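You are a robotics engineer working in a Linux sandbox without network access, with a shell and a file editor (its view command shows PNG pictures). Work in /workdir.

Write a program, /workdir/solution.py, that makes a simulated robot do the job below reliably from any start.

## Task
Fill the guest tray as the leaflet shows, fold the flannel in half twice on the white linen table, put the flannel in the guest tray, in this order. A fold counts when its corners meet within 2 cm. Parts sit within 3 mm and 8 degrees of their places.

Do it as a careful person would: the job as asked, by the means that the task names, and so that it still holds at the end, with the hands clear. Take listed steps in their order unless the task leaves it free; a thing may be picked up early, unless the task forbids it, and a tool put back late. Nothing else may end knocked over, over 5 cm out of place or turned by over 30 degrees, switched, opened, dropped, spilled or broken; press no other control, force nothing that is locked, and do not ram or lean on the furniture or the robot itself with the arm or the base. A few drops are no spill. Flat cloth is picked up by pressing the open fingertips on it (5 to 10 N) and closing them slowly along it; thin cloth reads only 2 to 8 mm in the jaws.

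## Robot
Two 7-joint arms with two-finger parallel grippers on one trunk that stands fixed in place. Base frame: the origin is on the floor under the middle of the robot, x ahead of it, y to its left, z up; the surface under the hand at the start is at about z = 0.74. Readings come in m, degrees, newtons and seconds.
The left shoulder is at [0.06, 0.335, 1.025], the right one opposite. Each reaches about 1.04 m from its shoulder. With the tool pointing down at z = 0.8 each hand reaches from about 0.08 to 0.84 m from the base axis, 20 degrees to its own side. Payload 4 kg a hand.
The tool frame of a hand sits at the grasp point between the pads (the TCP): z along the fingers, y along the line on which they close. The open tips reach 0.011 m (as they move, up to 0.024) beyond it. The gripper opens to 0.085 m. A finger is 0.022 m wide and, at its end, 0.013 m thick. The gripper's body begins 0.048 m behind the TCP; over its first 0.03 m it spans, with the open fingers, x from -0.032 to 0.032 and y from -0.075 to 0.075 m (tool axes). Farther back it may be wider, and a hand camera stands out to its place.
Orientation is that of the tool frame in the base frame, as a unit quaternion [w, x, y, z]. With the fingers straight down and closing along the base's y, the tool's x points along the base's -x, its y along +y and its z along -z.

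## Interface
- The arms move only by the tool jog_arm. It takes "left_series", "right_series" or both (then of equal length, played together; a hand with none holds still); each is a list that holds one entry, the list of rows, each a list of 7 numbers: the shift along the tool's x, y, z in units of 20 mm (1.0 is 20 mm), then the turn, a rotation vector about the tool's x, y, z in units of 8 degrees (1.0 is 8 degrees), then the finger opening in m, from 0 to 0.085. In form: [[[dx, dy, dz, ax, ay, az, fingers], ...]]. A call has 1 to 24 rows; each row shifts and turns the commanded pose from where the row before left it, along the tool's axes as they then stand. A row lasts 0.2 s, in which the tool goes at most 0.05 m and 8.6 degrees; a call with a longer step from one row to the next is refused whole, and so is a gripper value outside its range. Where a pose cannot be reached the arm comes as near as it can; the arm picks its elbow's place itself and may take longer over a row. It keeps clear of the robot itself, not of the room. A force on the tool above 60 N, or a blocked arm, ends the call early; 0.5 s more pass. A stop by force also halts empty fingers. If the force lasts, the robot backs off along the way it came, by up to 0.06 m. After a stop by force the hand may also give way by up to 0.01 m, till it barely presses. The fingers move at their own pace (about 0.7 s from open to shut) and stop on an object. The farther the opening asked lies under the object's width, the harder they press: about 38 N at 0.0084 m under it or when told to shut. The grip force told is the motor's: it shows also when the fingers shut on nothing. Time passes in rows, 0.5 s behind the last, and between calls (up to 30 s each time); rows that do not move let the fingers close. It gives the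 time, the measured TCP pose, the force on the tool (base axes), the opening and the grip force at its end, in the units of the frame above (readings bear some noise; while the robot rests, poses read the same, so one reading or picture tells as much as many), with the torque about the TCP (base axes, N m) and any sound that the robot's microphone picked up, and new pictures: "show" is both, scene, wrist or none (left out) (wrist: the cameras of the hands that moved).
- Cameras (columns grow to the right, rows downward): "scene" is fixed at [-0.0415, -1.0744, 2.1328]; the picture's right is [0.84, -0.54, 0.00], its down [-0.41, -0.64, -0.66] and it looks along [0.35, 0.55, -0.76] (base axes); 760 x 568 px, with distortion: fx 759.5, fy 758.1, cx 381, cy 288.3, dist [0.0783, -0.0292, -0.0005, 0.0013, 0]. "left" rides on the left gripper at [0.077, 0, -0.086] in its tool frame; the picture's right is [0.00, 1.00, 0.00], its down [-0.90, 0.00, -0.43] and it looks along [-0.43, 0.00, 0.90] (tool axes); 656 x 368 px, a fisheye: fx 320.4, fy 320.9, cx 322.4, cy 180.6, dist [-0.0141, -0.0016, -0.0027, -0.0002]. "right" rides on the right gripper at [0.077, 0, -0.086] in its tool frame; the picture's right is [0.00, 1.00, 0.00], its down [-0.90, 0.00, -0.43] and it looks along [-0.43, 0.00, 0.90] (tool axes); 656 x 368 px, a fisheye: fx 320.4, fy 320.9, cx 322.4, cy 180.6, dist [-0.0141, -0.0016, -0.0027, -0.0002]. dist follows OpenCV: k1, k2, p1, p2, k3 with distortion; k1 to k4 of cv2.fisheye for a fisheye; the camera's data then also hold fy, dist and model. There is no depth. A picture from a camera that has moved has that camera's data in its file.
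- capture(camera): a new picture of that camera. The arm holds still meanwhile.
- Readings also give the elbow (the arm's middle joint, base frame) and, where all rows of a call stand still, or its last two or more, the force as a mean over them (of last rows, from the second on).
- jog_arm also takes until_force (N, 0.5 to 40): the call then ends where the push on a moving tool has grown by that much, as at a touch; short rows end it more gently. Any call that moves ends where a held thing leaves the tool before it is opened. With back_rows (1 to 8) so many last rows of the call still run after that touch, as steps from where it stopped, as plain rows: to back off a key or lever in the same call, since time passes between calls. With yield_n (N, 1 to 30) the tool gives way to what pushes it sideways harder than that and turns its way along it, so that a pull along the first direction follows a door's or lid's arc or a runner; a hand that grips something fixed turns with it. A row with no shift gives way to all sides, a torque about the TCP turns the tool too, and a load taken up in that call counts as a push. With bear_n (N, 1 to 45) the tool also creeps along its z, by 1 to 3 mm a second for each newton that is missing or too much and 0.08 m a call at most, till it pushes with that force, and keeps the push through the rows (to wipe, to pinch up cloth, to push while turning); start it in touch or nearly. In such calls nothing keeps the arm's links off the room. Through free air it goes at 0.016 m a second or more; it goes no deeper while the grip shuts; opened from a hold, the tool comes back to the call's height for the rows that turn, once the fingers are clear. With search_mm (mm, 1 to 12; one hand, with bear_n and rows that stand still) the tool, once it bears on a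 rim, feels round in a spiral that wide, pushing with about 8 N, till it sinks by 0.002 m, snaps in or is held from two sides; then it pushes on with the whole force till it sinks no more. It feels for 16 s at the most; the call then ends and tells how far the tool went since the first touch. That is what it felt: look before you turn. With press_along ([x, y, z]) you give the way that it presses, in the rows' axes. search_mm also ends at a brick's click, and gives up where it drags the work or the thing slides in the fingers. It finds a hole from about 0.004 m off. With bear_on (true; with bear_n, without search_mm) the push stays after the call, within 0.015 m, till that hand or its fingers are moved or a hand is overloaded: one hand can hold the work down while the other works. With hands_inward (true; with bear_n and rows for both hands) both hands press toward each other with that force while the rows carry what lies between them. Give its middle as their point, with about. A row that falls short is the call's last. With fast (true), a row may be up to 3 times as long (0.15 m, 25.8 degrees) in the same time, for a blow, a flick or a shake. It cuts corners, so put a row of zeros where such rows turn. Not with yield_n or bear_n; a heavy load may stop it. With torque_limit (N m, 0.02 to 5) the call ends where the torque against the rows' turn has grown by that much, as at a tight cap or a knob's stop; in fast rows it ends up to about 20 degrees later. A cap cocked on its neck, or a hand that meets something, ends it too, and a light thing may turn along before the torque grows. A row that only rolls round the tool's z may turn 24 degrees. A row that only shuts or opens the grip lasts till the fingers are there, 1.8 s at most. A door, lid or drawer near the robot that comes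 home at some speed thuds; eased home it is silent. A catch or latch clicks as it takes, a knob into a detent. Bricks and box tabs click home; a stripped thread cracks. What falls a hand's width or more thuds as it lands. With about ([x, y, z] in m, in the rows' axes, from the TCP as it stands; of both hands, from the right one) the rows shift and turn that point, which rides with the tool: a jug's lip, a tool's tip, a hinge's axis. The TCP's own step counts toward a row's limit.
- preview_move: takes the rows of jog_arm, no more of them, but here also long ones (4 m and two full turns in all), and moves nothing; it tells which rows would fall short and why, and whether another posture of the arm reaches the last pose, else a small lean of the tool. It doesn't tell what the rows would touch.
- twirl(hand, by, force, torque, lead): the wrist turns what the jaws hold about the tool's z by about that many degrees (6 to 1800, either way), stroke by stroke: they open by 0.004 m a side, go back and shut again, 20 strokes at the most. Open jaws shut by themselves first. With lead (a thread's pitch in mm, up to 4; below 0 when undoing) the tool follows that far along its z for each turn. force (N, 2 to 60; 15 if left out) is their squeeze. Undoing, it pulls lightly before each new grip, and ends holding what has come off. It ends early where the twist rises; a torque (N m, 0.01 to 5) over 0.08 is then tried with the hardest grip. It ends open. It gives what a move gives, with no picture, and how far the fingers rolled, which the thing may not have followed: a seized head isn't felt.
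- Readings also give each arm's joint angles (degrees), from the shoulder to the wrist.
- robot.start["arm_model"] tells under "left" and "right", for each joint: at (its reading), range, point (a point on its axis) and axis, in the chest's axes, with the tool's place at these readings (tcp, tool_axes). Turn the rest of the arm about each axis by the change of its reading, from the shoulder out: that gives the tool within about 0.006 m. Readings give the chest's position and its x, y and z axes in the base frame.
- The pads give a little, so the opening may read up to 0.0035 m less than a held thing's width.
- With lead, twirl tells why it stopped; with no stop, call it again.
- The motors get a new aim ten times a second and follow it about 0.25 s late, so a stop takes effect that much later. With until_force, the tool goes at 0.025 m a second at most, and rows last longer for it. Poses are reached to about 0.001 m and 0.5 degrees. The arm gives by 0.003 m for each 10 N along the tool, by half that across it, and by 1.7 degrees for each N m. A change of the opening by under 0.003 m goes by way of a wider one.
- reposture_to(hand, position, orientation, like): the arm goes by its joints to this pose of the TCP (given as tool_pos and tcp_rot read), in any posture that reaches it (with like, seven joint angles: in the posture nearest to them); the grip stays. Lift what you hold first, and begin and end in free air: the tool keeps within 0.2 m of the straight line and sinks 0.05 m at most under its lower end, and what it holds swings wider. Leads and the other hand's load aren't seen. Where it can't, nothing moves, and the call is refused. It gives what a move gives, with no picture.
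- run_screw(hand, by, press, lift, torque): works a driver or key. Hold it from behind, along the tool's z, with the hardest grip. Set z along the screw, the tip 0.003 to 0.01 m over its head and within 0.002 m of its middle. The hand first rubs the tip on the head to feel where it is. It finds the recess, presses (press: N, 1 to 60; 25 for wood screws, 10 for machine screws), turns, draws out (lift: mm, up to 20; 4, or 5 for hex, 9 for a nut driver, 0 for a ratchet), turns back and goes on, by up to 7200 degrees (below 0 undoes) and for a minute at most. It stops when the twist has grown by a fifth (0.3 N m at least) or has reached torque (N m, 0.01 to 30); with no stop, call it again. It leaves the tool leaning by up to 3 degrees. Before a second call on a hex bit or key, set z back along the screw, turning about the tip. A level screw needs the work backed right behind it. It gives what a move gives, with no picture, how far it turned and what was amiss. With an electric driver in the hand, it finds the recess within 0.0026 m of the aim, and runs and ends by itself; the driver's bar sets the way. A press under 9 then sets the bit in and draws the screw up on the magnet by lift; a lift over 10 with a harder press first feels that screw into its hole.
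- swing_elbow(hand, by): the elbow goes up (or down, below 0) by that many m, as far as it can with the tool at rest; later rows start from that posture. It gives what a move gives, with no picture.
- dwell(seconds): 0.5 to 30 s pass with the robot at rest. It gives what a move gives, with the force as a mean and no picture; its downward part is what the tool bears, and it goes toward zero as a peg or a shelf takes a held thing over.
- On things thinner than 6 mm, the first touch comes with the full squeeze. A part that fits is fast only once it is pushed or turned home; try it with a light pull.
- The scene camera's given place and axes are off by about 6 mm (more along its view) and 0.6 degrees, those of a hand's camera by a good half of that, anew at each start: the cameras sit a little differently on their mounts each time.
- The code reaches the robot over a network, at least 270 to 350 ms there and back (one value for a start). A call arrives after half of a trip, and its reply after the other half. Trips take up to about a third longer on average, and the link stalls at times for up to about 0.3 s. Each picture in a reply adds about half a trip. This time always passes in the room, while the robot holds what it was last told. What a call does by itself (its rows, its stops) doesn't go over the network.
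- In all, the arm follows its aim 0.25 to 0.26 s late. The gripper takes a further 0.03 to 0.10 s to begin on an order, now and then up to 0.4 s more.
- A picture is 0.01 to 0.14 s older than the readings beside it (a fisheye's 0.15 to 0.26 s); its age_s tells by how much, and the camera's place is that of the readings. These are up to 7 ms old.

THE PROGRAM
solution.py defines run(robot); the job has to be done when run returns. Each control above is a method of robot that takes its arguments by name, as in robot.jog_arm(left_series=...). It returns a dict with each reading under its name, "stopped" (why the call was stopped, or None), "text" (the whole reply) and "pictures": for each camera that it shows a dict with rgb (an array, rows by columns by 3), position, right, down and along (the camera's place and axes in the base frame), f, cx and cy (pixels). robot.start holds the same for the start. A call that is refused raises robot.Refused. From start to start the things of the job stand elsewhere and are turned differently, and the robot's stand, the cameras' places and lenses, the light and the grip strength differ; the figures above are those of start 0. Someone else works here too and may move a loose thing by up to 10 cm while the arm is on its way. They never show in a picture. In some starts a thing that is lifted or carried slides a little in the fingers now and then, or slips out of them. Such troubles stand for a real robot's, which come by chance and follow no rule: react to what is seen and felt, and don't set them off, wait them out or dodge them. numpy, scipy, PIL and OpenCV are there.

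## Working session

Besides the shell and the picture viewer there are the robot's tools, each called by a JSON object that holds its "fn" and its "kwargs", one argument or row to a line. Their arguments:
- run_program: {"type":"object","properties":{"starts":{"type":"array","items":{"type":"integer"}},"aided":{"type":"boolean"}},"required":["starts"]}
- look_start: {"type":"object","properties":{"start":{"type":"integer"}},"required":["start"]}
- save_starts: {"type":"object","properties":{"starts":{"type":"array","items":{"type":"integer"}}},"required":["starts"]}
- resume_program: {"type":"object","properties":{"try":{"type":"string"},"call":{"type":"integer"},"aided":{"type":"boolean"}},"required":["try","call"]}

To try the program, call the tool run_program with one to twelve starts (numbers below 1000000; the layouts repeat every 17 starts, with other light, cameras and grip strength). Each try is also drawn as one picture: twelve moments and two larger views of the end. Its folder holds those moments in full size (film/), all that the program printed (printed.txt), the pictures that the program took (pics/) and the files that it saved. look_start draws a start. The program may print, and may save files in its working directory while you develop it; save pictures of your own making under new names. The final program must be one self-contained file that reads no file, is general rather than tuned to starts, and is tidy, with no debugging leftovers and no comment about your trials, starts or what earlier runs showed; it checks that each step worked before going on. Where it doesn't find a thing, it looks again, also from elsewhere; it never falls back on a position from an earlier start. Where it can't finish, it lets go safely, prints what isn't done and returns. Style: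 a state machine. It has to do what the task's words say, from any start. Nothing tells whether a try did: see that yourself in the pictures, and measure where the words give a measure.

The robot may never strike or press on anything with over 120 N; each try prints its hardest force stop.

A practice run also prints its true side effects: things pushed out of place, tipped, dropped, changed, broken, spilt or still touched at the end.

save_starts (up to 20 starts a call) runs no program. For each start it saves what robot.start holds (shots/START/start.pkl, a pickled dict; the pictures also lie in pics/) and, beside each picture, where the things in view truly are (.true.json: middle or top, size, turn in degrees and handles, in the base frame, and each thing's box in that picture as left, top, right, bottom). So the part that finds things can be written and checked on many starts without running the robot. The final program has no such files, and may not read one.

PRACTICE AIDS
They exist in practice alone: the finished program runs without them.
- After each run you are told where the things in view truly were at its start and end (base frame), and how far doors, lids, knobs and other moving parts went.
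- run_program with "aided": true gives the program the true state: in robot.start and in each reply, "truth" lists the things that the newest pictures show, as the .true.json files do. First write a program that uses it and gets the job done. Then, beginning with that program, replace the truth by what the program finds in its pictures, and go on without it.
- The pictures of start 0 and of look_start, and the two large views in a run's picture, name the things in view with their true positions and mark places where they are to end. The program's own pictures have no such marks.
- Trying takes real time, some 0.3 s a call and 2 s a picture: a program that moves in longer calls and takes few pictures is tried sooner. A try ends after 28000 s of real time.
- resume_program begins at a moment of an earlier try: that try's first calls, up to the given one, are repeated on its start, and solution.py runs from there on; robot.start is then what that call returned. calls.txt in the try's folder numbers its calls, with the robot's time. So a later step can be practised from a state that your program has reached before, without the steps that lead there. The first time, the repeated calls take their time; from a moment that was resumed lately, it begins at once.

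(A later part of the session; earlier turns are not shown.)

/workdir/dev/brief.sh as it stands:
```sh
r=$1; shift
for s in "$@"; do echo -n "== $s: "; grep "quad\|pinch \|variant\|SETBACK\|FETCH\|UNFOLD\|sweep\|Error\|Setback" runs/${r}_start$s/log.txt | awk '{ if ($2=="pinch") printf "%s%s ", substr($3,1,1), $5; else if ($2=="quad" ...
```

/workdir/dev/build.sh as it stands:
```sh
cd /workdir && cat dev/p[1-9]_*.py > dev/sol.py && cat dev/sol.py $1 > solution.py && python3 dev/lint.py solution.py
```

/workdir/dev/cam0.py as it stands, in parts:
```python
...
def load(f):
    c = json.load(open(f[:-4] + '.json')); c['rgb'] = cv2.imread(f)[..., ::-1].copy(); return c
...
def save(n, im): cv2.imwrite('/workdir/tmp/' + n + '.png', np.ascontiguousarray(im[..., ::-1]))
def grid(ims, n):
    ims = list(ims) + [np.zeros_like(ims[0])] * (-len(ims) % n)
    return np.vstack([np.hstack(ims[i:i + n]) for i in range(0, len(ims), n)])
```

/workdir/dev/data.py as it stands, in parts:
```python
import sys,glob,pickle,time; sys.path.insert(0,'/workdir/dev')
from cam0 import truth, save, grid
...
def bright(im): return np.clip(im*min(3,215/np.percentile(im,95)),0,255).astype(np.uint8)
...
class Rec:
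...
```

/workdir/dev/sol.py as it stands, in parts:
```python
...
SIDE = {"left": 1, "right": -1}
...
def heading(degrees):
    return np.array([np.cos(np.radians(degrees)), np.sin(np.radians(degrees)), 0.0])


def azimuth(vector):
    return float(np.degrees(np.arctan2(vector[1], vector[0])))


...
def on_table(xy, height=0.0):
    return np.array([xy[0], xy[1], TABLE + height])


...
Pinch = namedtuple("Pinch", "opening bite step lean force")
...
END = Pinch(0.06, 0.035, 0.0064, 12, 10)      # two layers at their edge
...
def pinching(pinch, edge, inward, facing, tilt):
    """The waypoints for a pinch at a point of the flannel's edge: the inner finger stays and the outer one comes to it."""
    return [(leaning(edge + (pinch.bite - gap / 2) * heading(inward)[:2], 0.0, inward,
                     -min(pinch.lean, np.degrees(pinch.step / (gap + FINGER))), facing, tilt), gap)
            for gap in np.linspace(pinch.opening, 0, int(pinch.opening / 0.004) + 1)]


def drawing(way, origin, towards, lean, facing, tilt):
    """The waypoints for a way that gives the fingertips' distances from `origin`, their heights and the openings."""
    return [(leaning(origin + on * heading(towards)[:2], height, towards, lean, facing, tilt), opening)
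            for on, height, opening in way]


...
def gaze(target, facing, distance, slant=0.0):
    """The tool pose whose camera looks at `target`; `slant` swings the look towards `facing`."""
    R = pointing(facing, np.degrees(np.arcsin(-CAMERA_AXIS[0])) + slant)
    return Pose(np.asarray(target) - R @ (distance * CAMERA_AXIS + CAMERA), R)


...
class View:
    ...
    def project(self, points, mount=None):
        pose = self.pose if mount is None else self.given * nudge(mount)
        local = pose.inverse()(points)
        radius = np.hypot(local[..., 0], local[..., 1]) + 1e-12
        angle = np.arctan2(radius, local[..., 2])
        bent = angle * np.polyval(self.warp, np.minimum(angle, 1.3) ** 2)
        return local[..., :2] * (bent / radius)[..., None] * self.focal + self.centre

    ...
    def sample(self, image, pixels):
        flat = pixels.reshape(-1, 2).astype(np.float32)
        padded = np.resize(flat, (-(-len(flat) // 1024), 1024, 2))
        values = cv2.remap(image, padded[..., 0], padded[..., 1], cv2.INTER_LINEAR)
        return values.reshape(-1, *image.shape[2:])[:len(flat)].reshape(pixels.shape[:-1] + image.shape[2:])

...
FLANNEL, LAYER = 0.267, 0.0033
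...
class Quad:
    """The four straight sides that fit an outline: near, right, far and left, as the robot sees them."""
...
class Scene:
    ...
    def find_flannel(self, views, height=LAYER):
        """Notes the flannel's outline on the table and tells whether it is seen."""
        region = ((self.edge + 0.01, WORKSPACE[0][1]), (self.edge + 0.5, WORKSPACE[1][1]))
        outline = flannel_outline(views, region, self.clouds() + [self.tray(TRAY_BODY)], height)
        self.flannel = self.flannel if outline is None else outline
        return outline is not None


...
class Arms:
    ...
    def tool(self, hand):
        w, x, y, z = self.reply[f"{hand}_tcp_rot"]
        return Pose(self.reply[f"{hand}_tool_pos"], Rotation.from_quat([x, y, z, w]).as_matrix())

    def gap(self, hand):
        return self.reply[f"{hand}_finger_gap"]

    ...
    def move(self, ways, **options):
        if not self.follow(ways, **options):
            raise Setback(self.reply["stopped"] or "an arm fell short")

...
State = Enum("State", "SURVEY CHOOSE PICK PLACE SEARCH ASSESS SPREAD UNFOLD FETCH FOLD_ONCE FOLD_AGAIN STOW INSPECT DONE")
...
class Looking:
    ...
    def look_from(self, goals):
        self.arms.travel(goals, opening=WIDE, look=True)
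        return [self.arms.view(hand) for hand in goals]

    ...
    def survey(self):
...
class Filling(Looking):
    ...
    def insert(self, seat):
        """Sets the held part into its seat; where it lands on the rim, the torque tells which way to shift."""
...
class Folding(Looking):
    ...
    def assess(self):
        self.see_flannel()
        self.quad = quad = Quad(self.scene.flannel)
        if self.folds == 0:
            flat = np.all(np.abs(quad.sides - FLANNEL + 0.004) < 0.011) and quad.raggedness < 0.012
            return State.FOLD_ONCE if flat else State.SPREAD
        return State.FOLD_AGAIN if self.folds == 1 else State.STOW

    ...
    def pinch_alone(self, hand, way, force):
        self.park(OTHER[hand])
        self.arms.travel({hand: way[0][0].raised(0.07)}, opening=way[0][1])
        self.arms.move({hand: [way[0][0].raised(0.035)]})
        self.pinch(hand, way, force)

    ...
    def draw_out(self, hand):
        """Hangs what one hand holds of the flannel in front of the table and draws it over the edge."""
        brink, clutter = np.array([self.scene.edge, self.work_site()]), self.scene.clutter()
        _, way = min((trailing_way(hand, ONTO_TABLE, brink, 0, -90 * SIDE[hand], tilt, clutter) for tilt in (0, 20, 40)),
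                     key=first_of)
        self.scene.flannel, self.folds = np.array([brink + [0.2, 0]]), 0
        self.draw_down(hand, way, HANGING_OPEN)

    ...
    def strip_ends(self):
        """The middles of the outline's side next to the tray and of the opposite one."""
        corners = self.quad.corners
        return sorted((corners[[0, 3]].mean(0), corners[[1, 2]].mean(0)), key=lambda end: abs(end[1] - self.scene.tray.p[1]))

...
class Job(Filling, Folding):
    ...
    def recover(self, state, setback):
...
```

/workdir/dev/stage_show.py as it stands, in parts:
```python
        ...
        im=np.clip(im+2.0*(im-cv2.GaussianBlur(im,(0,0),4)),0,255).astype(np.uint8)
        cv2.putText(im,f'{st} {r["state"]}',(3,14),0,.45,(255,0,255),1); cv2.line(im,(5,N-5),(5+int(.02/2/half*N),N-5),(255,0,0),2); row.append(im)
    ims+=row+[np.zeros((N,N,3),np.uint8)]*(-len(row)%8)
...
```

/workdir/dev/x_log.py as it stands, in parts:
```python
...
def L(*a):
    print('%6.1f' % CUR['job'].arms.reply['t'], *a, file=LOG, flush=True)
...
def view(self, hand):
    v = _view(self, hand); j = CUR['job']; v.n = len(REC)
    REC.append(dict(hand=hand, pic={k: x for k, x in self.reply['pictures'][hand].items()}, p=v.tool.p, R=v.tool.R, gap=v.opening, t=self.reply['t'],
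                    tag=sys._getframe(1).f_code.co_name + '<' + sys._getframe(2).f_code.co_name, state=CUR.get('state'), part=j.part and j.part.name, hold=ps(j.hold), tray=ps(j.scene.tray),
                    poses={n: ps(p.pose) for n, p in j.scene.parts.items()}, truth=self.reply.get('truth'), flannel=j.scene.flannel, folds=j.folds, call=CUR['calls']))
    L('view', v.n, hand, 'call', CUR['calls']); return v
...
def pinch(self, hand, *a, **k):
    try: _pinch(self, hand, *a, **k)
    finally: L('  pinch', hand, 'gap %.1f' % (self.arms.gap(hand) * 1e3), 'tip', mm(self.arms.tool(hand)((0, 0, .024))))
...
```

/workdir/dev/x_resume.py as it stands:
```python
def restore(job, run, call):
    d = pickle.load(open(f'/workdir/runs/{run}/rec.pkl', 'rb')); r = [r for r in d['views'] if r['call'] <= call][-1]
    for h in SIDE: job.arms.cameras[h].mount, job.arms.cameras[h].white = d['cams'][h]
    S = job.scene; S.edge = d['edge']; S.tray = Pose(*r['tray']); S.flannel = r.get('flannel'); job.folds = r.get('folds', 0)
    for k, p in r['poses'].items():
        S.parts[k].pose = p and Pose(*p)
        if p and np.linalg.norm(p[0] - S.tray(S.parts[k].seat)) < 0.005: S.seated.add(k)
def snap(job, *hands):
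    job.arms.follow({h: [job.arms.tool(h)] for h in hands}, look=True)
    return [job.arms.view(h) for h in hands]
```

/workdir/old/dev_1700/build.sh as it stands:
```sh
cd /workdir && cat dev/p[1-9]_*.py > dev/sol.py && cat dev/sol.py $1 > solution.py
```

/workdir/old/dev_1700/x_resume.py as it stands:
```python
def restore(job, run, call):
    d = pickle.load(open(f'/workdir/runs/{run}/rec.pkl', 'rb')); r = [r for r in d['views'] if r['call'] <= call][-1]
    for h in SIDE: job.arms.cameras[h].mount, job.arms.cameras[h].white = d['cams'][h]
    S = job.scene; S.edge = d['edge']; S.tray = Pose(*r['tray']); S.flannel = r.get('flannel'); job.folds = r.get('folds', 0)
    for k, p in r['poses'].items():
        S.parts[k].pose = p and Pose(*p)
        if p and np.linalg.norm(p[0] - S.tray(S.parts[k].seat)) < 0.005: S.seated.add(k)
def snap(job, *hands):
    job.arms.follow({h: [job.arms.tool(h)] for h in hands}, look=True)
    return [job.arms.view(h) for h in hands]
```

```bash
cd /workdir
grep -n "FOLD_AGAIN" runs/043_start*/log.txt
cat > dev/x_try.py <<'EOF'
def counter():
    n = int(open('/workdir/tmp/variant.txt').read()); open('/workdir/tmp/variant.txt', 'w').write(str(n + 1)); return n
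def whereabouts(job, runs):
    for run in runs:
        d = pickle.load(open(f'/workdir/runs/{run}/rec.pkl', 'rb'))
        for r in d['views']:
            if abs(r['t'] - job.arms.reply['t']) < 3 and np.linalg.norm(r['p'] - job.arms.tool(r['hand']).p) < .001:
                restore(job, run, r['call']); L('restored', run, r['call']); return run
    raise RuntimeError('unknown moment')
def shot(job, tag, *hands):
    CUR['state'] = tag; snap(job, *hands)
def dev_run(job):
    exec(open('/workdir/tmp/exp.py').read(), globals()); experiment(job, counter())
EOF
cat > tmp/exp.py <<'EOF'
def fold2(job, name, pinch=END, share=.5, r=.095, e=-.03, low=.022, sweep_to=.015, apex=None, pics=True, leans=(0, 0)):
    arms, scene = job.arms, job.scene
    c = job.quad.corners; start, end = job.strip_ends(); towards = azimuth(end - start); hand = 'left'; facing = -90
    side = heading(towards - 90)[:2] * (share - .5) * .13; start, end = start + side, end + side; half = np.linalg.norm(end - start) / 2
    job.pinch_alone(hand, pinching(pinch, start, towards, facing, 0), pinch.force)
    if pics:
        job.look_from({'right': gaze(on_table((start + end) / 2 - side, .03), 55, .3, 50)})
        shot(job, '%s %.1f' % (name, arms.gap(hand) * 1e3), hand, 'right')
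    apex = apex or r; last = half + e
    for phi in (20, 45, 70, 90, 110, 135, 155):
        rad = np.interp(phi, (0, 90, 180), (r, apex, last)); x, z = -half - rad * heading(phi)[0], .006 + rad * heading(phi)[1]
        arms.move({hand: drawing([(x, max(z, low), 0)], end, towards, np.interp(phi, (0, 90, 180), (0, *leans)), facing, 0)}, step=.02)
        if pics and phi in (90, 135): shot(job, 'phi %d' % phi, hand, 'right')
    arms.move({hand: drawing([(e, low, 0)], end, towards, leans[1], facing, 0)}, step=.01)
    if pics: shot(job, 'end', hand, 'right')
    arms.move({hand: drawing([(e, low, .024), (e, low, .024), (e + .007, low, .036)], end, towards, leans[1], facing, 0)}, step=.01)
    if pics: shot(job, 'open', hand, 'right')
    arms.move({hand: drawing([(sweep_to, low + .006, .036), (sweep_to, .072, .036)], end, towards, leans[1], facing, 0)}, step=.01)
    before = job.quad; scene.flannel, job.folds = np.array([end - side + (start - end) / 4]), 2
    job.assess(); REC[-1]['target'] = on_table(end - side + (start - end) / 4, .012); REC[-1]['state'] = name
def experiment(job, n):
    whereabouts(job, ['043_start0', '043_start8', '043_start12', '043_start5']); job.folds = 1
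    job.scene.find_flannel([job.arms.view(h) for h in SIDE], 2 * LAYER) if job.arms.reply.get('pictures') else job.assess()
    job.quad = Quad(job.scene.flannel)
    V = [dict(name='slack'), dict(name='far.72', share=.72), dict(name='apex103', apex=.103)]
    fold2(job, **V[n % len(V)])
EOF
echo 0 > tmp/variant.txt; sh dev/build.sh "dev/x_log.py dev/x_resume.py dev/x_try.py"; sed -n 40,46p runs/043_start0/calls.txt | cut -c1-150
```

```text
runs/043_start0/log.txt:46: 145.7   quad 1 [594.9 299.8] [267.6 129.5 261.5 127.1] yaw -5.1 blunt 4.1 ragged 4.3 area 0.48 FOLD_AGAIN
runs/043_start0/log.txt:101: 329.7   quad 1 [603.6 288.5] [265.6 128.6 263.1 128.5] yaw -10.8 blunt 3.8 ragged 3.0 area 0.48 FOLD_AGAIN
runs/043_start10/log.txt:70: 220.8   quad 1 [628.7 261.5] [266.9 130.7 262.2 133.4] yaw 3.4 blunt 3.4 ragged 2.7 area 0.49 FOLD_AGAIN
runs/043_start10/log.txt:142: 463.4   quad 1 [632.9 246.0] [269.3 129.2 264.8 129.0] yaw 1.0 blunt 3.8 ragged 5.0 area 0.49 FOLD_AGAIN
runs/043_start12/log.txt:46: 146.5   quad 1 [585.7 264.7] [269.0 132.2 262.6 128.0] yaw 1.4 blunt 3.5 ragged 4.7 area 0.49 FOLD_AGAIN
runs/043_start14/log.txt:46: 147.1   quad 1 [585.4 267.2] [268.3 128.9 264.4 131.2] yaw 1.9 blunt 2.6 ragged 3.9 area 0.49 FOLD_AGAIN
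runs/043_start5/log.txt:47: 159.1   quad 1 [633.5 251.1] [264.9 130.8 260.8 129.7] yaw 0.9 blunt 2.3 ragged 2.7 area 0.48 FOLD_AGAIN
runs/043_start8/log.txt:46: 148.6   quad 1 [589.8 204.3] [267.9 126.4 263.3 131.4] yaw -2.8 blunt 5.8 ragged 4.1 area 0.48 FOLD_AGAIN
runs/043_start8/log.txt:107: 351.8   quad 1 [590.7 190.2] [267.0 129.1 258.6 129.3] yaw 6.4 blunt 8.9 ragged 9.0 area 0.48 FOLD_AGAIN
UNDEFINED experiment 1726
40 140.3 s jog_arm
41 143.3 s jog_arm
42 145.7 s jog_arm
43 150.7 s jog_arm
44 154.9 s jog_arm
45 156.0 s jog_arm
46 158.8 s jog_arm
```

{"fn": "resume_program", "kwargs": {
  "try": "043_start0",
  "call": 42,
  "aided": true
}}

```text
start 0: the program ran to its end; ended at 143 s after 0 calls; force stops 0; side effects: none; picture: runs/044_start0/film.png
truly, at the start (base frame, m): guest tray middle [0.603, -0.04, 0.754], turned -71.0 degrees; guest soap dish middle [0.428, -0.256, 0.753], turned -95.0 degrees; guest soap middle [0.385, -0.364, 0.751], turned -47.0 degrees; rinsing tumbler middle [0.707, -0.283, 0.783], turned -47.0 degrees; cotton pad jar middle [0.825, -0.258, 0.763], turned 97.0 degrees; jar lid middle [0.529, -0.511, 0.755], turned -13.0 degrees; small shampoo bottle middle [0.563, -0.401, 0.78], turned -155.0 degrees; small conditioner bottle middle [0.699, -0.464, 0.78], turned 71.0 degrees; small lotion bottle middle [0.456, -0.4, 0.78], turned 4.0 degrees; flannel middle [0.632, 0.219, 0.758]; white linen table top [0.685, 0.05, 0.74], turned 90.0 degrees; guest tray top [0.527, -0.065, 0.746], turned -71.0 degrees; guest tray leaflet middle [0.929, 0.05, 0.873], turned -90.0 degrees
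truly, at the end (base frame, m): guest tray middle [0.603, -0.04, 0.754], turned -71.0 degrees; guest soap dish middle [0.428, -0.256, 0.753], turned -95.0 degrees; guest soap middle [0.385, -0.364, 0.751], turned -47.0 degrees; rinsing tumbler middle [0.707, -0.283, 0.783], turned -47.0 degrees; cotton pad jar middle [0.825, -0.258, 0.763], turned 97.0 degrees; jar lid middle [0.529, -0.511, 0.755], turned -13.0 degrees; small shampoo bottle middle [0.563, -0.401, 0.78], turned -155.0 degrees; small conditioner bottle middle [0.699, -0.464, 0.78], turned 71.0 degrees; small lotion bottle middle [0.456, -0.4, 0.78], turned 4.0 degrees; flannel middle [0.602, 0.299, 0.747]; white linen table top [0.685, 0.05, 0.74], turned 90.0 degrees; guest tray top [0.527, -0.065, 0.746], turned -71.0 degrees; guest tray leaflet middle [0.929, 0.05, 0.873], turned -90.0 degrees
EXC RuntimeError('unknown moment')
```

```bash
cd /workdir; cat runs/044_start0/log.txt | tail -5; tail -3 runs/044_start0/calls.txt; sed -n 40,46p runs/043_start0/log.txt | cut -c1-120; grep -n -A3 "^--- 4[12]$" runs/043_start0/texts.txt | cut -c1-150
```

```text
                                                         ~~~~~~~~~~^^^^^^^^^^^^^^^^
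  File "<string>", line 22, in experiment
  File "solution.py", line 1722, in whereabouts
    raise RuntimeError('unknown moment')
RuntimeError: unknown moment
40 137.9 s jog_arm
41 140.9 s jog_arm
42 142.8 s jog_arm
 129.9   pinch right gap 2.8 tip [403.2 202.7 745.5]
 140.3 ASSESS call 40
 143.3 view 15 left call 41
 143.3 view 16 right call 41
 145.7 view 17 left call 42
 145.7 view 18 right call 42
 145.7   quad 1 [594.9 299.8] [267.6 129.5 261.5 127.1] yaw -5.1 blunt 4.1 ragged 4.3 area 0.48 FOLD_AGAIN
902:--- 41
903-t: 143.3
904-left_tool_pos: [0.527, 0.4643, 1.0012]
905-left_tcp_rot: [0.271, 0.653, -0.652, 0.273]
--
926:--- 42
927-t: 145.7
928-left_tool_pos: [0.594, 0.4591, 1.0016]
929-left_tcp_rot: [0.272, 0.653, -0.652, 0.271]
```

```bash
cd /workdir; python3 - <<'EOF'
import re
s=open('dev/x_try.py').read()
a=s.index('def whereabouts'); b=s.index('def shot')
s=s[:a]+'''def whereabouts(job, runs):
    opts = []
    for run in runs:
        for r in pickle.load(open(f'/workdir/runs/{run}/rec.pkl', 'rb'))['views']:
            opts.append((abs(r['t'] - job.arms.reply['t']) / 3000 + np.linalg.norm(r['p'] - job.arms.tool(r['hand']).p), run, r['call']))
    d, run, call = min(opts); restore(job, run, call); L('restored', run, call, d)
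'''+s[b:]
open('dev/x_try.py','w').write(s)
EOF
echo 0 > tmp/variant.txt; sh dev/build.sh "dev/x_log.py dev/x_resume.py dev/x_try.py"
```

```text
UNDEFINED experiment 1725
```

{"fn": "resume_program", "kwargs": {
  "try": "043_start0",
  "call": 42,
  "aided": true
}}

```text
start 0: the program ran to its end; ended at 170 s after 8 calls; force stops 0; side effects: guest flannel is still touched; picture: runs/045_start0/film.png
truly, at the start (base frame, m): guest tray middle [0.603, -0.04, 0.754], turned -71.0 degrees; guest soap dish middle [0.428, -0.256, 0.753], turned -95.0 degrees; guest soap middle [0.385, -0.364, 0.751], turned -47.0 degrees; rinsing tumbler middle [0.707, -0.283, 0.783], turned -47.0 degrees; cotton pad jar middle [0.825, -0.258, 0.763], turned 97.0 degrees; jar lid middle [0.529, -0.511, 0.755], turned -13.0 degrees; small shampoo bottle middle [0.563, -0.401, 0.78], turned -155.0 degrees; small conditioner bottle middle [0.699, -0.464, 0.78], turned 71.0 degrees; small lotion bottle middle [0.456, -0.4, 0.78], turned 4.0 degrees; flannel middle [0.632, 0.219, 0.758]; white linen table top [0.685, 0.05, 0.74], turned 90.0 degrees; guest tray top [0.527, -0.065, 0.746], turned -71.0 degrees; guest tray leaflet middle [0.929, 0.05, 0.873], turned -90.0 degrees
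truly, at the end (base frame, m): guest tray middle [0.603, -0.04, 0.754], turned -71.0 degrees; guest soap dish middle [0.428, -0.256, 0.753], turned -95.0 degrees; guest soap middle [0.385, -0.364, 0.751], turned -47.0 degrees; rinsing tumbler middle [0.707, -0.283, 0.783], turned -47.0 degrees; cotton pad jar middle [0.825, -0.258, 0.763], turned 97.0 degrees; jar lid middle [0.529, -0.511, 0.755], turned -13.0 degrees; small shampoo bottle middle [0.563, -0.401, 0.78], turned -155.0 degrees; small conditioner bottle middle [0.699, -0.464, 0.78], turned 71.0 degrees; small lotion bottle middle [0.456, -0.4, 0.78], turned 4.0 degrees; flannel middle [0.601, 0.297, 0.752]; guest tray top [0.527, -0.065, 0.746], turned -71.0 degrees; guest tray leaflet middle [0.929, 0.05, 0.873], turned -90.0 degrees
EXC Setback('an arm fell short')
```

```bash
cd /workdir; cut -c1-140 runs/045_start0/log.txt | grep -v "view\|  call"
```

```text
 142.8 restored 043_start0 42 0.0042362232115210115
 160.4   pinch left gap 7.0 tip [579.7 200.5 744.0]
Traceback (most recent call last):
  File "solution.py", line 1698, in run
    try: globals().get('dev_run', Job.run)(j)
         ~~~~~~~~~~~~~~~~~~~~~~~~~~~~~~~~~^^^
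  File "solution.py", line 1725, in dev_run
    exec(open('/workdir/tmp/exp.py').read(), globals()); experiment(job, counter())
                                                         ~~~~~~~~~~^^^^^^^^^^^^^^^^
  File "<string>", line 26, in experiment
  File "<string>", line 12, in fold2
  File "solution.py", line 1088, in move
    raise Setback(self.reply["stopped"] or "an arm fell short")
<run_path>.Setback: an arm fell short
```

```bash
cd /workdir; grep -i "short\|near\|clear" runs/045_start0/texts.txt | cut -c1-300; tail -26 runs/045_start0/texts.txt | grep "pos\|^---"
```

```text
chest position: [-0.0002, 0.0001, 1.0249]
--- 8
left_tool_pos: [0.5775, 0.1988, 0.7976]
right_tool_pos: [0.5089, 0.163, 0.8665]
chest position: [-0.0, 0.0001, 1.0249]
```

```bash
cd /workdir; sed -i 's/, 55, .3, 50)/, 55, .42, 50)/' tmp/exp.py; echo 0 > tmp/variant.txt
cat > dev/seq_show.py <<'EOF'
import sys; sys.path.insert(0,'/workdir/dev')
from data import *
# usage: seq_show.py RUN_startS ... : own-camera and side-camera crops of tagged stages, and the top view
rows=[]
for d in sys.argv[1:]:
    run,st=d.split('_start'); R=Rec(run,st); own=[]; side=[]
    tg=[r['target'] for r in R.v if 'target' in r]
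    for n,r in enumerate(R.v):
        v=R.view(n); im=bright(v.rgb)
        if 'target' in r:
            t=r['target']; a=np.linspace(.12,-.12,270); A,B=np.meshgrid(a,a,indexing='ij')
            im=v.sample(im,v.project(np.dstack([t[0]+A,t[1]+B,np.full_like(A,t[2])])))
        elif r['tag'].startswith('snap'):
            if r['hand']=='left': im=im[0:270,130:400+0] if 0 else cv2.resize(im[0:368,138:506],(270,270),interpolation=cv2.INTER_AREA)
            else:
                c=v.project(tg[0]+[0,-.04,.02]) if tg else (328,184); im=cv2.resize(cv2.getRectSubPix(im,(200,200),tuple(map(float,c))),(270,270),interpolation=cv2.INTER_CUBIC)
        else: continue
        im=im.astype(np.float32); im=np.clip(im+1.5*(im-cv2.GaussianBlur(im,(0,0),4)),0,255).astype(np.uint8)
        cv2.putText(im,f'{run} {r["state"]}',(3,14),0,.45,(255,0,255),1)
        if 'target' in r:
            cv2.line(im,(5,265),(5+int(.02/.24*270),265),(255,0,0),2); cv2.line(im,(135-75,0),(135-75,20),(255,0,0),1)
        (own if r['hand']=='left' else side).append(im)
    for x in (own,side):
        if x: rows+=x+[np.zeros((270,270,3),np.uint8)]*(-len(x)%6)
save('a',grid(rows,6))
EOF
```

```text
(no output)
```

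{"fn": "resume_program", "kwargs": {
  "try": "043_start0",
  "call": 42,
  "aided": true
}}

```text
start 0: the program ran to its end; ended at 240 s after 35 calls; force stops 0; side effects: none; picture: runs/046_start0/film.png
truly, at the start (base frame, m): guest tray middle [0.603, -0.04, 0.754], turned -71.0 degrees; guest soap dish middle [0.428, -0.256, 0.753], turned -95.0 degrees; guest soap middle [0.385, -0.364, 0.751], turned -47.0 degrees; rinsing tumbler middle [0.707, -0.283, 0.783], turned -47.0 degrees; cotton pad jar middle [0.825, -0.258, 0.763], turned 97.0 degrees; jar lid middle [0.529, -0.511, 0.755], turned -13.0 degrees; small shampoo bottle middle [0.563, -0.401, 0.78], turned -155.0 degrees; small conditioner bottle middle [0.699, -0.464, 0.78], turned 71.0 degrees; small lotion bottle middle [0.456, -0.4, 0.78], turned 4.0 degrees; flannel middle [0.632, 0.219, 0.758]; white linen table top [0.685, 0.05, 0.74], turned 90.0 degrees; guest tray top [0.527, -0.065, 0.746], turned -71.0 degrees; guest tray leaflet middle [0.929, 0.05, 0.873], turned -90.0 degrees
truly, at the end (base frame, m): guest tray middle [0.603, -0.04, 0.754], turned -71.0 degrees; guest soap dish middle [0.428, -0.256, 0.753], turned -95.0 degrees; guest soap middle [0.385, -0.364, 0.751], turned -47.0 degrees; rinsing tumbler middle [0.707, -0.283, 0.783], turned -47.0 degrees; cotton pad jar middle [0.825, -0.258, 0.763], turned 97.0 degrees; jar lid middle [0.529, -0.511, 0.755], turned -13.0 degrees; small shampoo bottle middle [0.563, -0.401, 0.78], turned -155.0 degrees; small conditioner bottle middle [0.699, -0.464, 0.78], turned 71.0 degrees; small lotion bottle middle [0.456, -0.4, 0.78], turned 4.0 degrees; flannel middle [0.621, 0.368, 0.752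]; white linen table top [0.685, 0.05, 0.74], turned 90.0 degrees; guest tray top [0.527, -0.065, 0.746], turned -71.0 degrees
```

{"fn": "resume_program", "kwargs": {
  "try": "043_start0",
  "call": 42,
  "aided": true
}}

```text
start 0: the program ran to its end; ended at 245 s after 35 calls; force stops 0; side effects: none; picture: runs/047_start0/film.png
truly, at the start (base frame, m): guest tray middle [0.603, -0.04, 0.754], turned -71.0 degrees; guest soap dish middle [0.428, -0.256, 0.753], turned -95.0 degrees; guest soap middle [0.385, -0.364, 0.751], turned -47.0 degrees; rinsing tumbler middle [0.707, -0.283, 0.783], turned -47.0 degrees; cotton pad jar middle [0.825, -0.258, 0.763], turned 97.0 degrees; jar lid middle [0.529, -0.511, 0.755], turned -13.0 degrees; small shampoo bottle middle [0.563, -0.401, 0.78], turned -155.0 degrees; small conditioner bottle middle [0.699, -0.464, 0.78], turned 71.0 degrees; small lotion bottle middle [0.456, -0.4, 0.78], turned 4.0 degrees; flannel middle [0.632, 0.219, 0.758]; white linen table top [0.685, 0.05, 0.74], turned 90.0 degrees; guest tray top [0.527, -0.065, 0.746], turned -71.0 degrees; guest tray leaflet middle [0.929, 0.05, 0.873], turned -90.0 degrees
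truly, at the end (base frame, m): guest tray middle [0.603, -0.04, 0.754], turned -71.0 degrees; guest soap dish middle [0.428, -0.256, 0.753], turned -95.0 degrees; guest soap middle [0.385, -0.364, 0.751], turned -47.0 degrees; rinsing tumbler middle [0.707, -0.283, 0.783], turned -47.0 degrees; cotton pad jar middle [0.825, -0.258, 0.763], turned 97.0 degrees; jar lid middle [0.529, -0.511, 0.755], turned -13.0 degrees; small shampoo bottle middle [0.563, -0.401, 0.78], turned -155.0 degrees; small conditioner bottle middle [0.699, -0.464, 0.78], turned 71.0 degrees; small lotion bottle middle [0.456, -0.4, 0.78], turned 4.0 degrees; flannel middle [0.616, 0.359, 0.753]; white linen table top [0.685, 0.05, 0.74], turned 90.0 degrees; guest tray top [0.527, -0.065, 0.746], turned -71.0 degrees
```

```bash
cd /workdir; for r in 046 047; do sh dev/brief.sh $r 0; done; python3 dev/seq_show.py 046_start0 047_start0
```

```text
== 0: l6.3 q2(145 139 160 156 r19) 
== 0: l11.4 q2(141 138 150 155 r16) 
```

View /workdir/tmp/a.png

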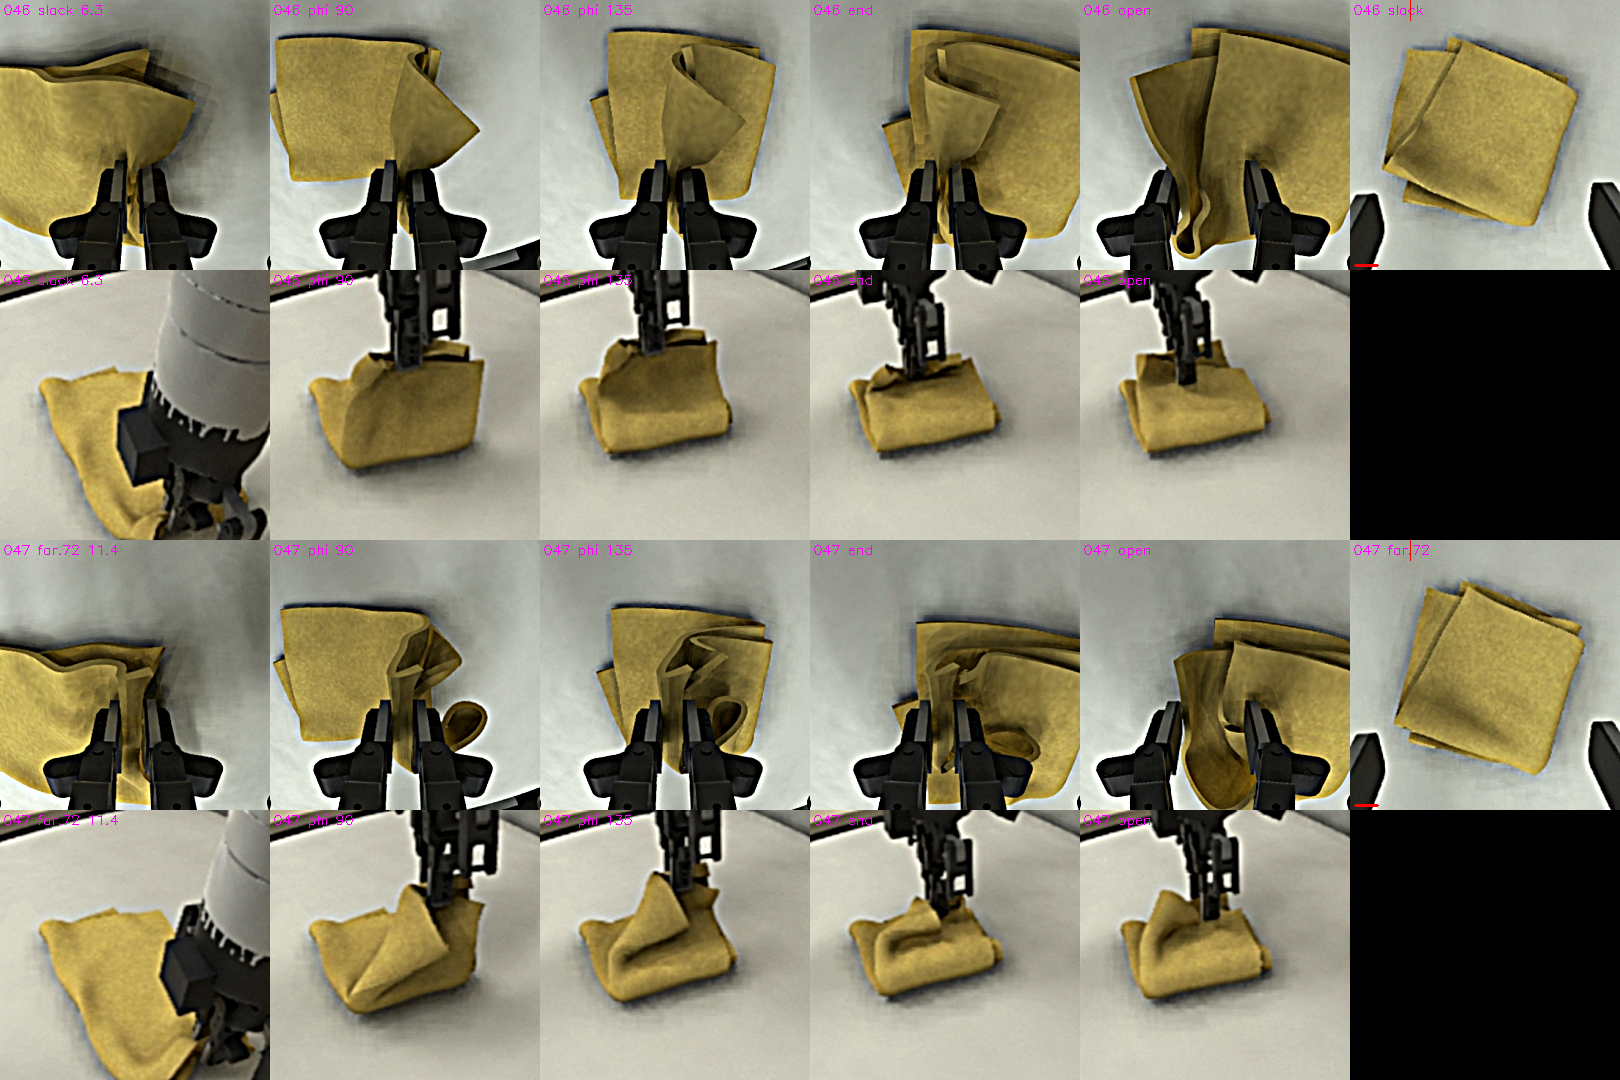

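```bash
cd /workdir; cat > tmp/t22.py <<'EOF'
import sys; sys.path.insert(0,'/workdir/dev')
from data import *
R=Rec('046',0); print([(r['state'],r['hand']) for r in R.v][:5])
ims=[bright(R.view(n).rgb) for n in (0,1)]
save('a',grid(ims,2))
EOF
python3 tmp/t22.py; head -12 runs/046_start0/log.txt | cut -c1-150
```

```text
[(None, 'left'), (None, 'right'), (None, 'right'), ('slack 6.3', 'left'), ('slack 6.3', 'right')]
 142.8 restored 043_start0 42 0.0042362232115210115
 142.8 view 0 left call 0
 142.8 view 1 right call 0
 155.3   call 4 the force on the tool change l [569.3 171.6 762.6] F[-1.0, -0.1, 2.2] T[0.05, 0.0, 0.0] gap 60.3
 160.2   call 5  l [578.2 196.3 767.6] F[-0.6, -2.7, 9.3] T[0.0, -0.06, 0.0] gap 6.3
 160.2   pinch left gap 6.3 tip [579.6 201.1 744.1]
 168.0   swing_elbow
 183.0   reposture_to
 186.0 view 2 right call 12
 187.8   call 13  l [578.4 196.5 767.5] F[-1.0, -1.7, 10.7] T[0.06, -0.01, -0.02] gap 6.3 r [455.9 87.8 943.3] F[0.2, -0.1, -0.2] T[0.0, -0.02, 0.01] 
 187.8 view 3 left call 13
 187.8 view 4 right call 13
```

View /workdir/tmp/a.png

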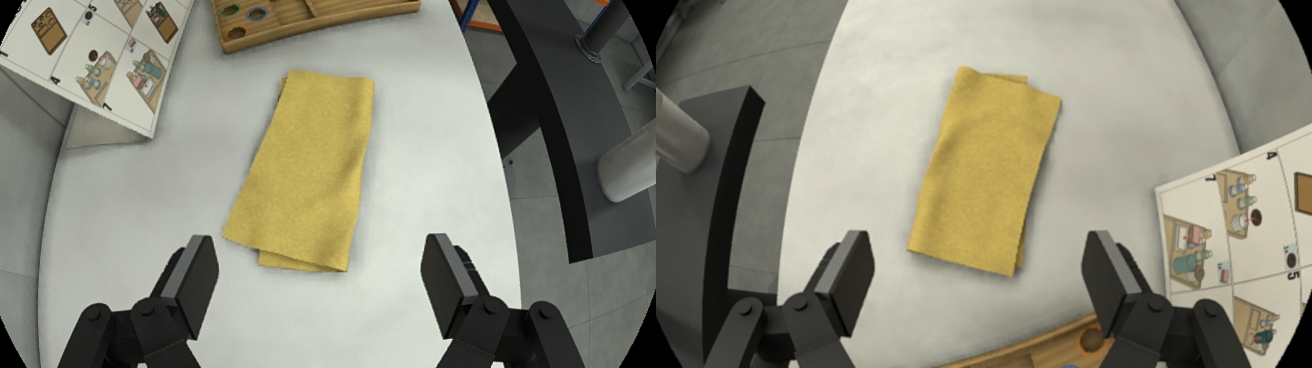

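```bash
cd /workdir
cat > dev/x_try.py <<'EOF'
def counter():
    n = int(open('/workdir/tmp/variant.txt').read()); open('/workdir/tmp/variant.txt', 'w').write(str(n + 1)); return n
def shot(job, tag, *hands):
    CUR['state'] = tag; snap(job, *hands); CUR['state'] = 'x'
def until(job, state, stop, most=14):
    for _ in range(most):
        if state in (stop, State.DONE): break
        try: state = getattr(job, state.name.lower())()
        except Setback as e: state = job.recover(state, e)
    return state is stop
def fold2(job, name, pinch=END, share=.5, r=.095, e=-.03, low=.022, sweep_to=.015, apex=None, leans=(0, 0)):
    arms, scene = job.arms, job.scene
    start, end = job.strip_ends(); towards = azimuth(end - start); hand = 'left'; facing = -90
    side = heading(towards - 90)[:2] * (share - .5) * .13; start, end = start + side, end + side; half = np.linalg.norm(end - start) / 2
    job.pinch_alone(hand, pinching(pinch, start, towards, facing, 0), pinch.force)
    shot(job, '%s %.1f' % (name, arms.gap(hand) * 1e3), hand); L('variant', name)
    apex = apex or r; last = half + e; way = []
    for phi in (20, 45, 70, 90, 110, 135, 155):
        rad = np.interp(phi, (0, 90, 180), (r, apex, last)); x, z = -half - rad * heading(phi)[0], .006 + rad * heading(phi)[1]
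        way += drawing([(x, max(z, low), 0)], end, towards, np.interp(phi, (0, 90, 180), (0, *leans)), facing, 0)
    arms.move({hand: way[:4]}, step=.02); shot(job, 'apex', hand)
    arms.move({hand: way[4:] + drawing([(e, low, 0)], end, towards, leans[1], facing, 0)}, step=.02); shot(job, 'end', hand)
    arms.move({hand: drawing([(e, low, .024), (e, low, .024), (e + .007, low, .036), (sweep_to, low + .006, .036), (sweep_to, .072, .036)], end, towards, leans[1], facing, 0)}, step=.01)
    scene.flannel, job.folds = np.array([end - side + (start - end) / 4]), 2
    job.assess(); REC[-1]['target'] = on_table(end - side + (start - end) / 4, .012); REC[-1]['state'] = name
def unfold1(job):
    L('UNFOLD'); c = job.quad.corners; spot = c[3] + .3 * (c[2] - c[3]); inward = job.quad.yaw + 180
    for opening, force in ((.03, 6), (.04, 8), (.05, 9)):
        try:
            job.pinch_alone('left', pinching(Pinch(opening, .02 + opening, 0, 0, force), spot, inward, 90, 0), force); break
        except Setback as e: job.recover(State.UNFOLD, e)
    job.draw_out('left'); job.spreads = 1; job.setbacks.clear()
V = [dict(name='A'), dict(name='B', share=.62), dict(name='C', apex=.103), dict(name='D', share=.62, apex=.103)]
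def dev_run(job):
    first = counter(); job.survey()
    for k in range(3):
        if not until(job, State.ASSESS, State.FOLD_AGAIN, 20): return
        try: fold2(job, **V[(first + k) % len(V)])
        except Setback as e: L('SETBACK', e); job.recover(State.FOLD_AGAIN, e); job.assess()
        if k < 2: unfold1(job)
EOF
cat > dev/seq_show.py <<'EOF'
import sys; sys.path.insert(0,'/workdir/dev')
from data import *
# usage: seq_show.py RUN ncols starts... : own-camera crops of tagged stages, and the top view
N=200; rows=[]; run=sys.argv[1]; nc=int(sys.argv[2])
for st in sys.argv[3:]:
    R=Rec(run,st); own=[]
    for n,r in enumerate(R.v):
        if 'target' not in r and not r['tag'].startswith('snap'): continue
        v=R.view(n); im=bright(v.rgb)
        if 'target' in r:
            t=r['target']; a=np.linspace(.11,-.11,N); A,B=np.meshgrid(a,a,indexing='ij')
            im=v.sample(im,v.project(np.dstack([t[0]+A,t[1]+B,np.full_like(A,t[2])])))
        else: im=cv2.resize(im[0:368,138:506],(N,N),interpolation=cv2.INTER_AREA)
        im=im.astype(np.float32); im=np.clip(im+1.8*(im-cv2.GaussianBlur(im,(0,0),3)),0,255).astype(np.uint8)
        cv2.putText(im,f'{st} {r["state"]}',(3,12),0,.42,(255,0,255),1)
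        if 'target' in r: cv2.line(im,(5,N-4),(5+int(.02/.22*N),N-4),(255,0,0),2)
        own.append(im)
    rows+=own+[np.zeros((N,N,3),np.uint8)]*(-len(own)%4)
save('a',grid(rows,nc))
EOF
echo 0 > tmp/variant.txt; sh dev/build.sh "dev/x_log.py dev/x_resume.py dev/x_try.py"
```

```text
(no output)
```

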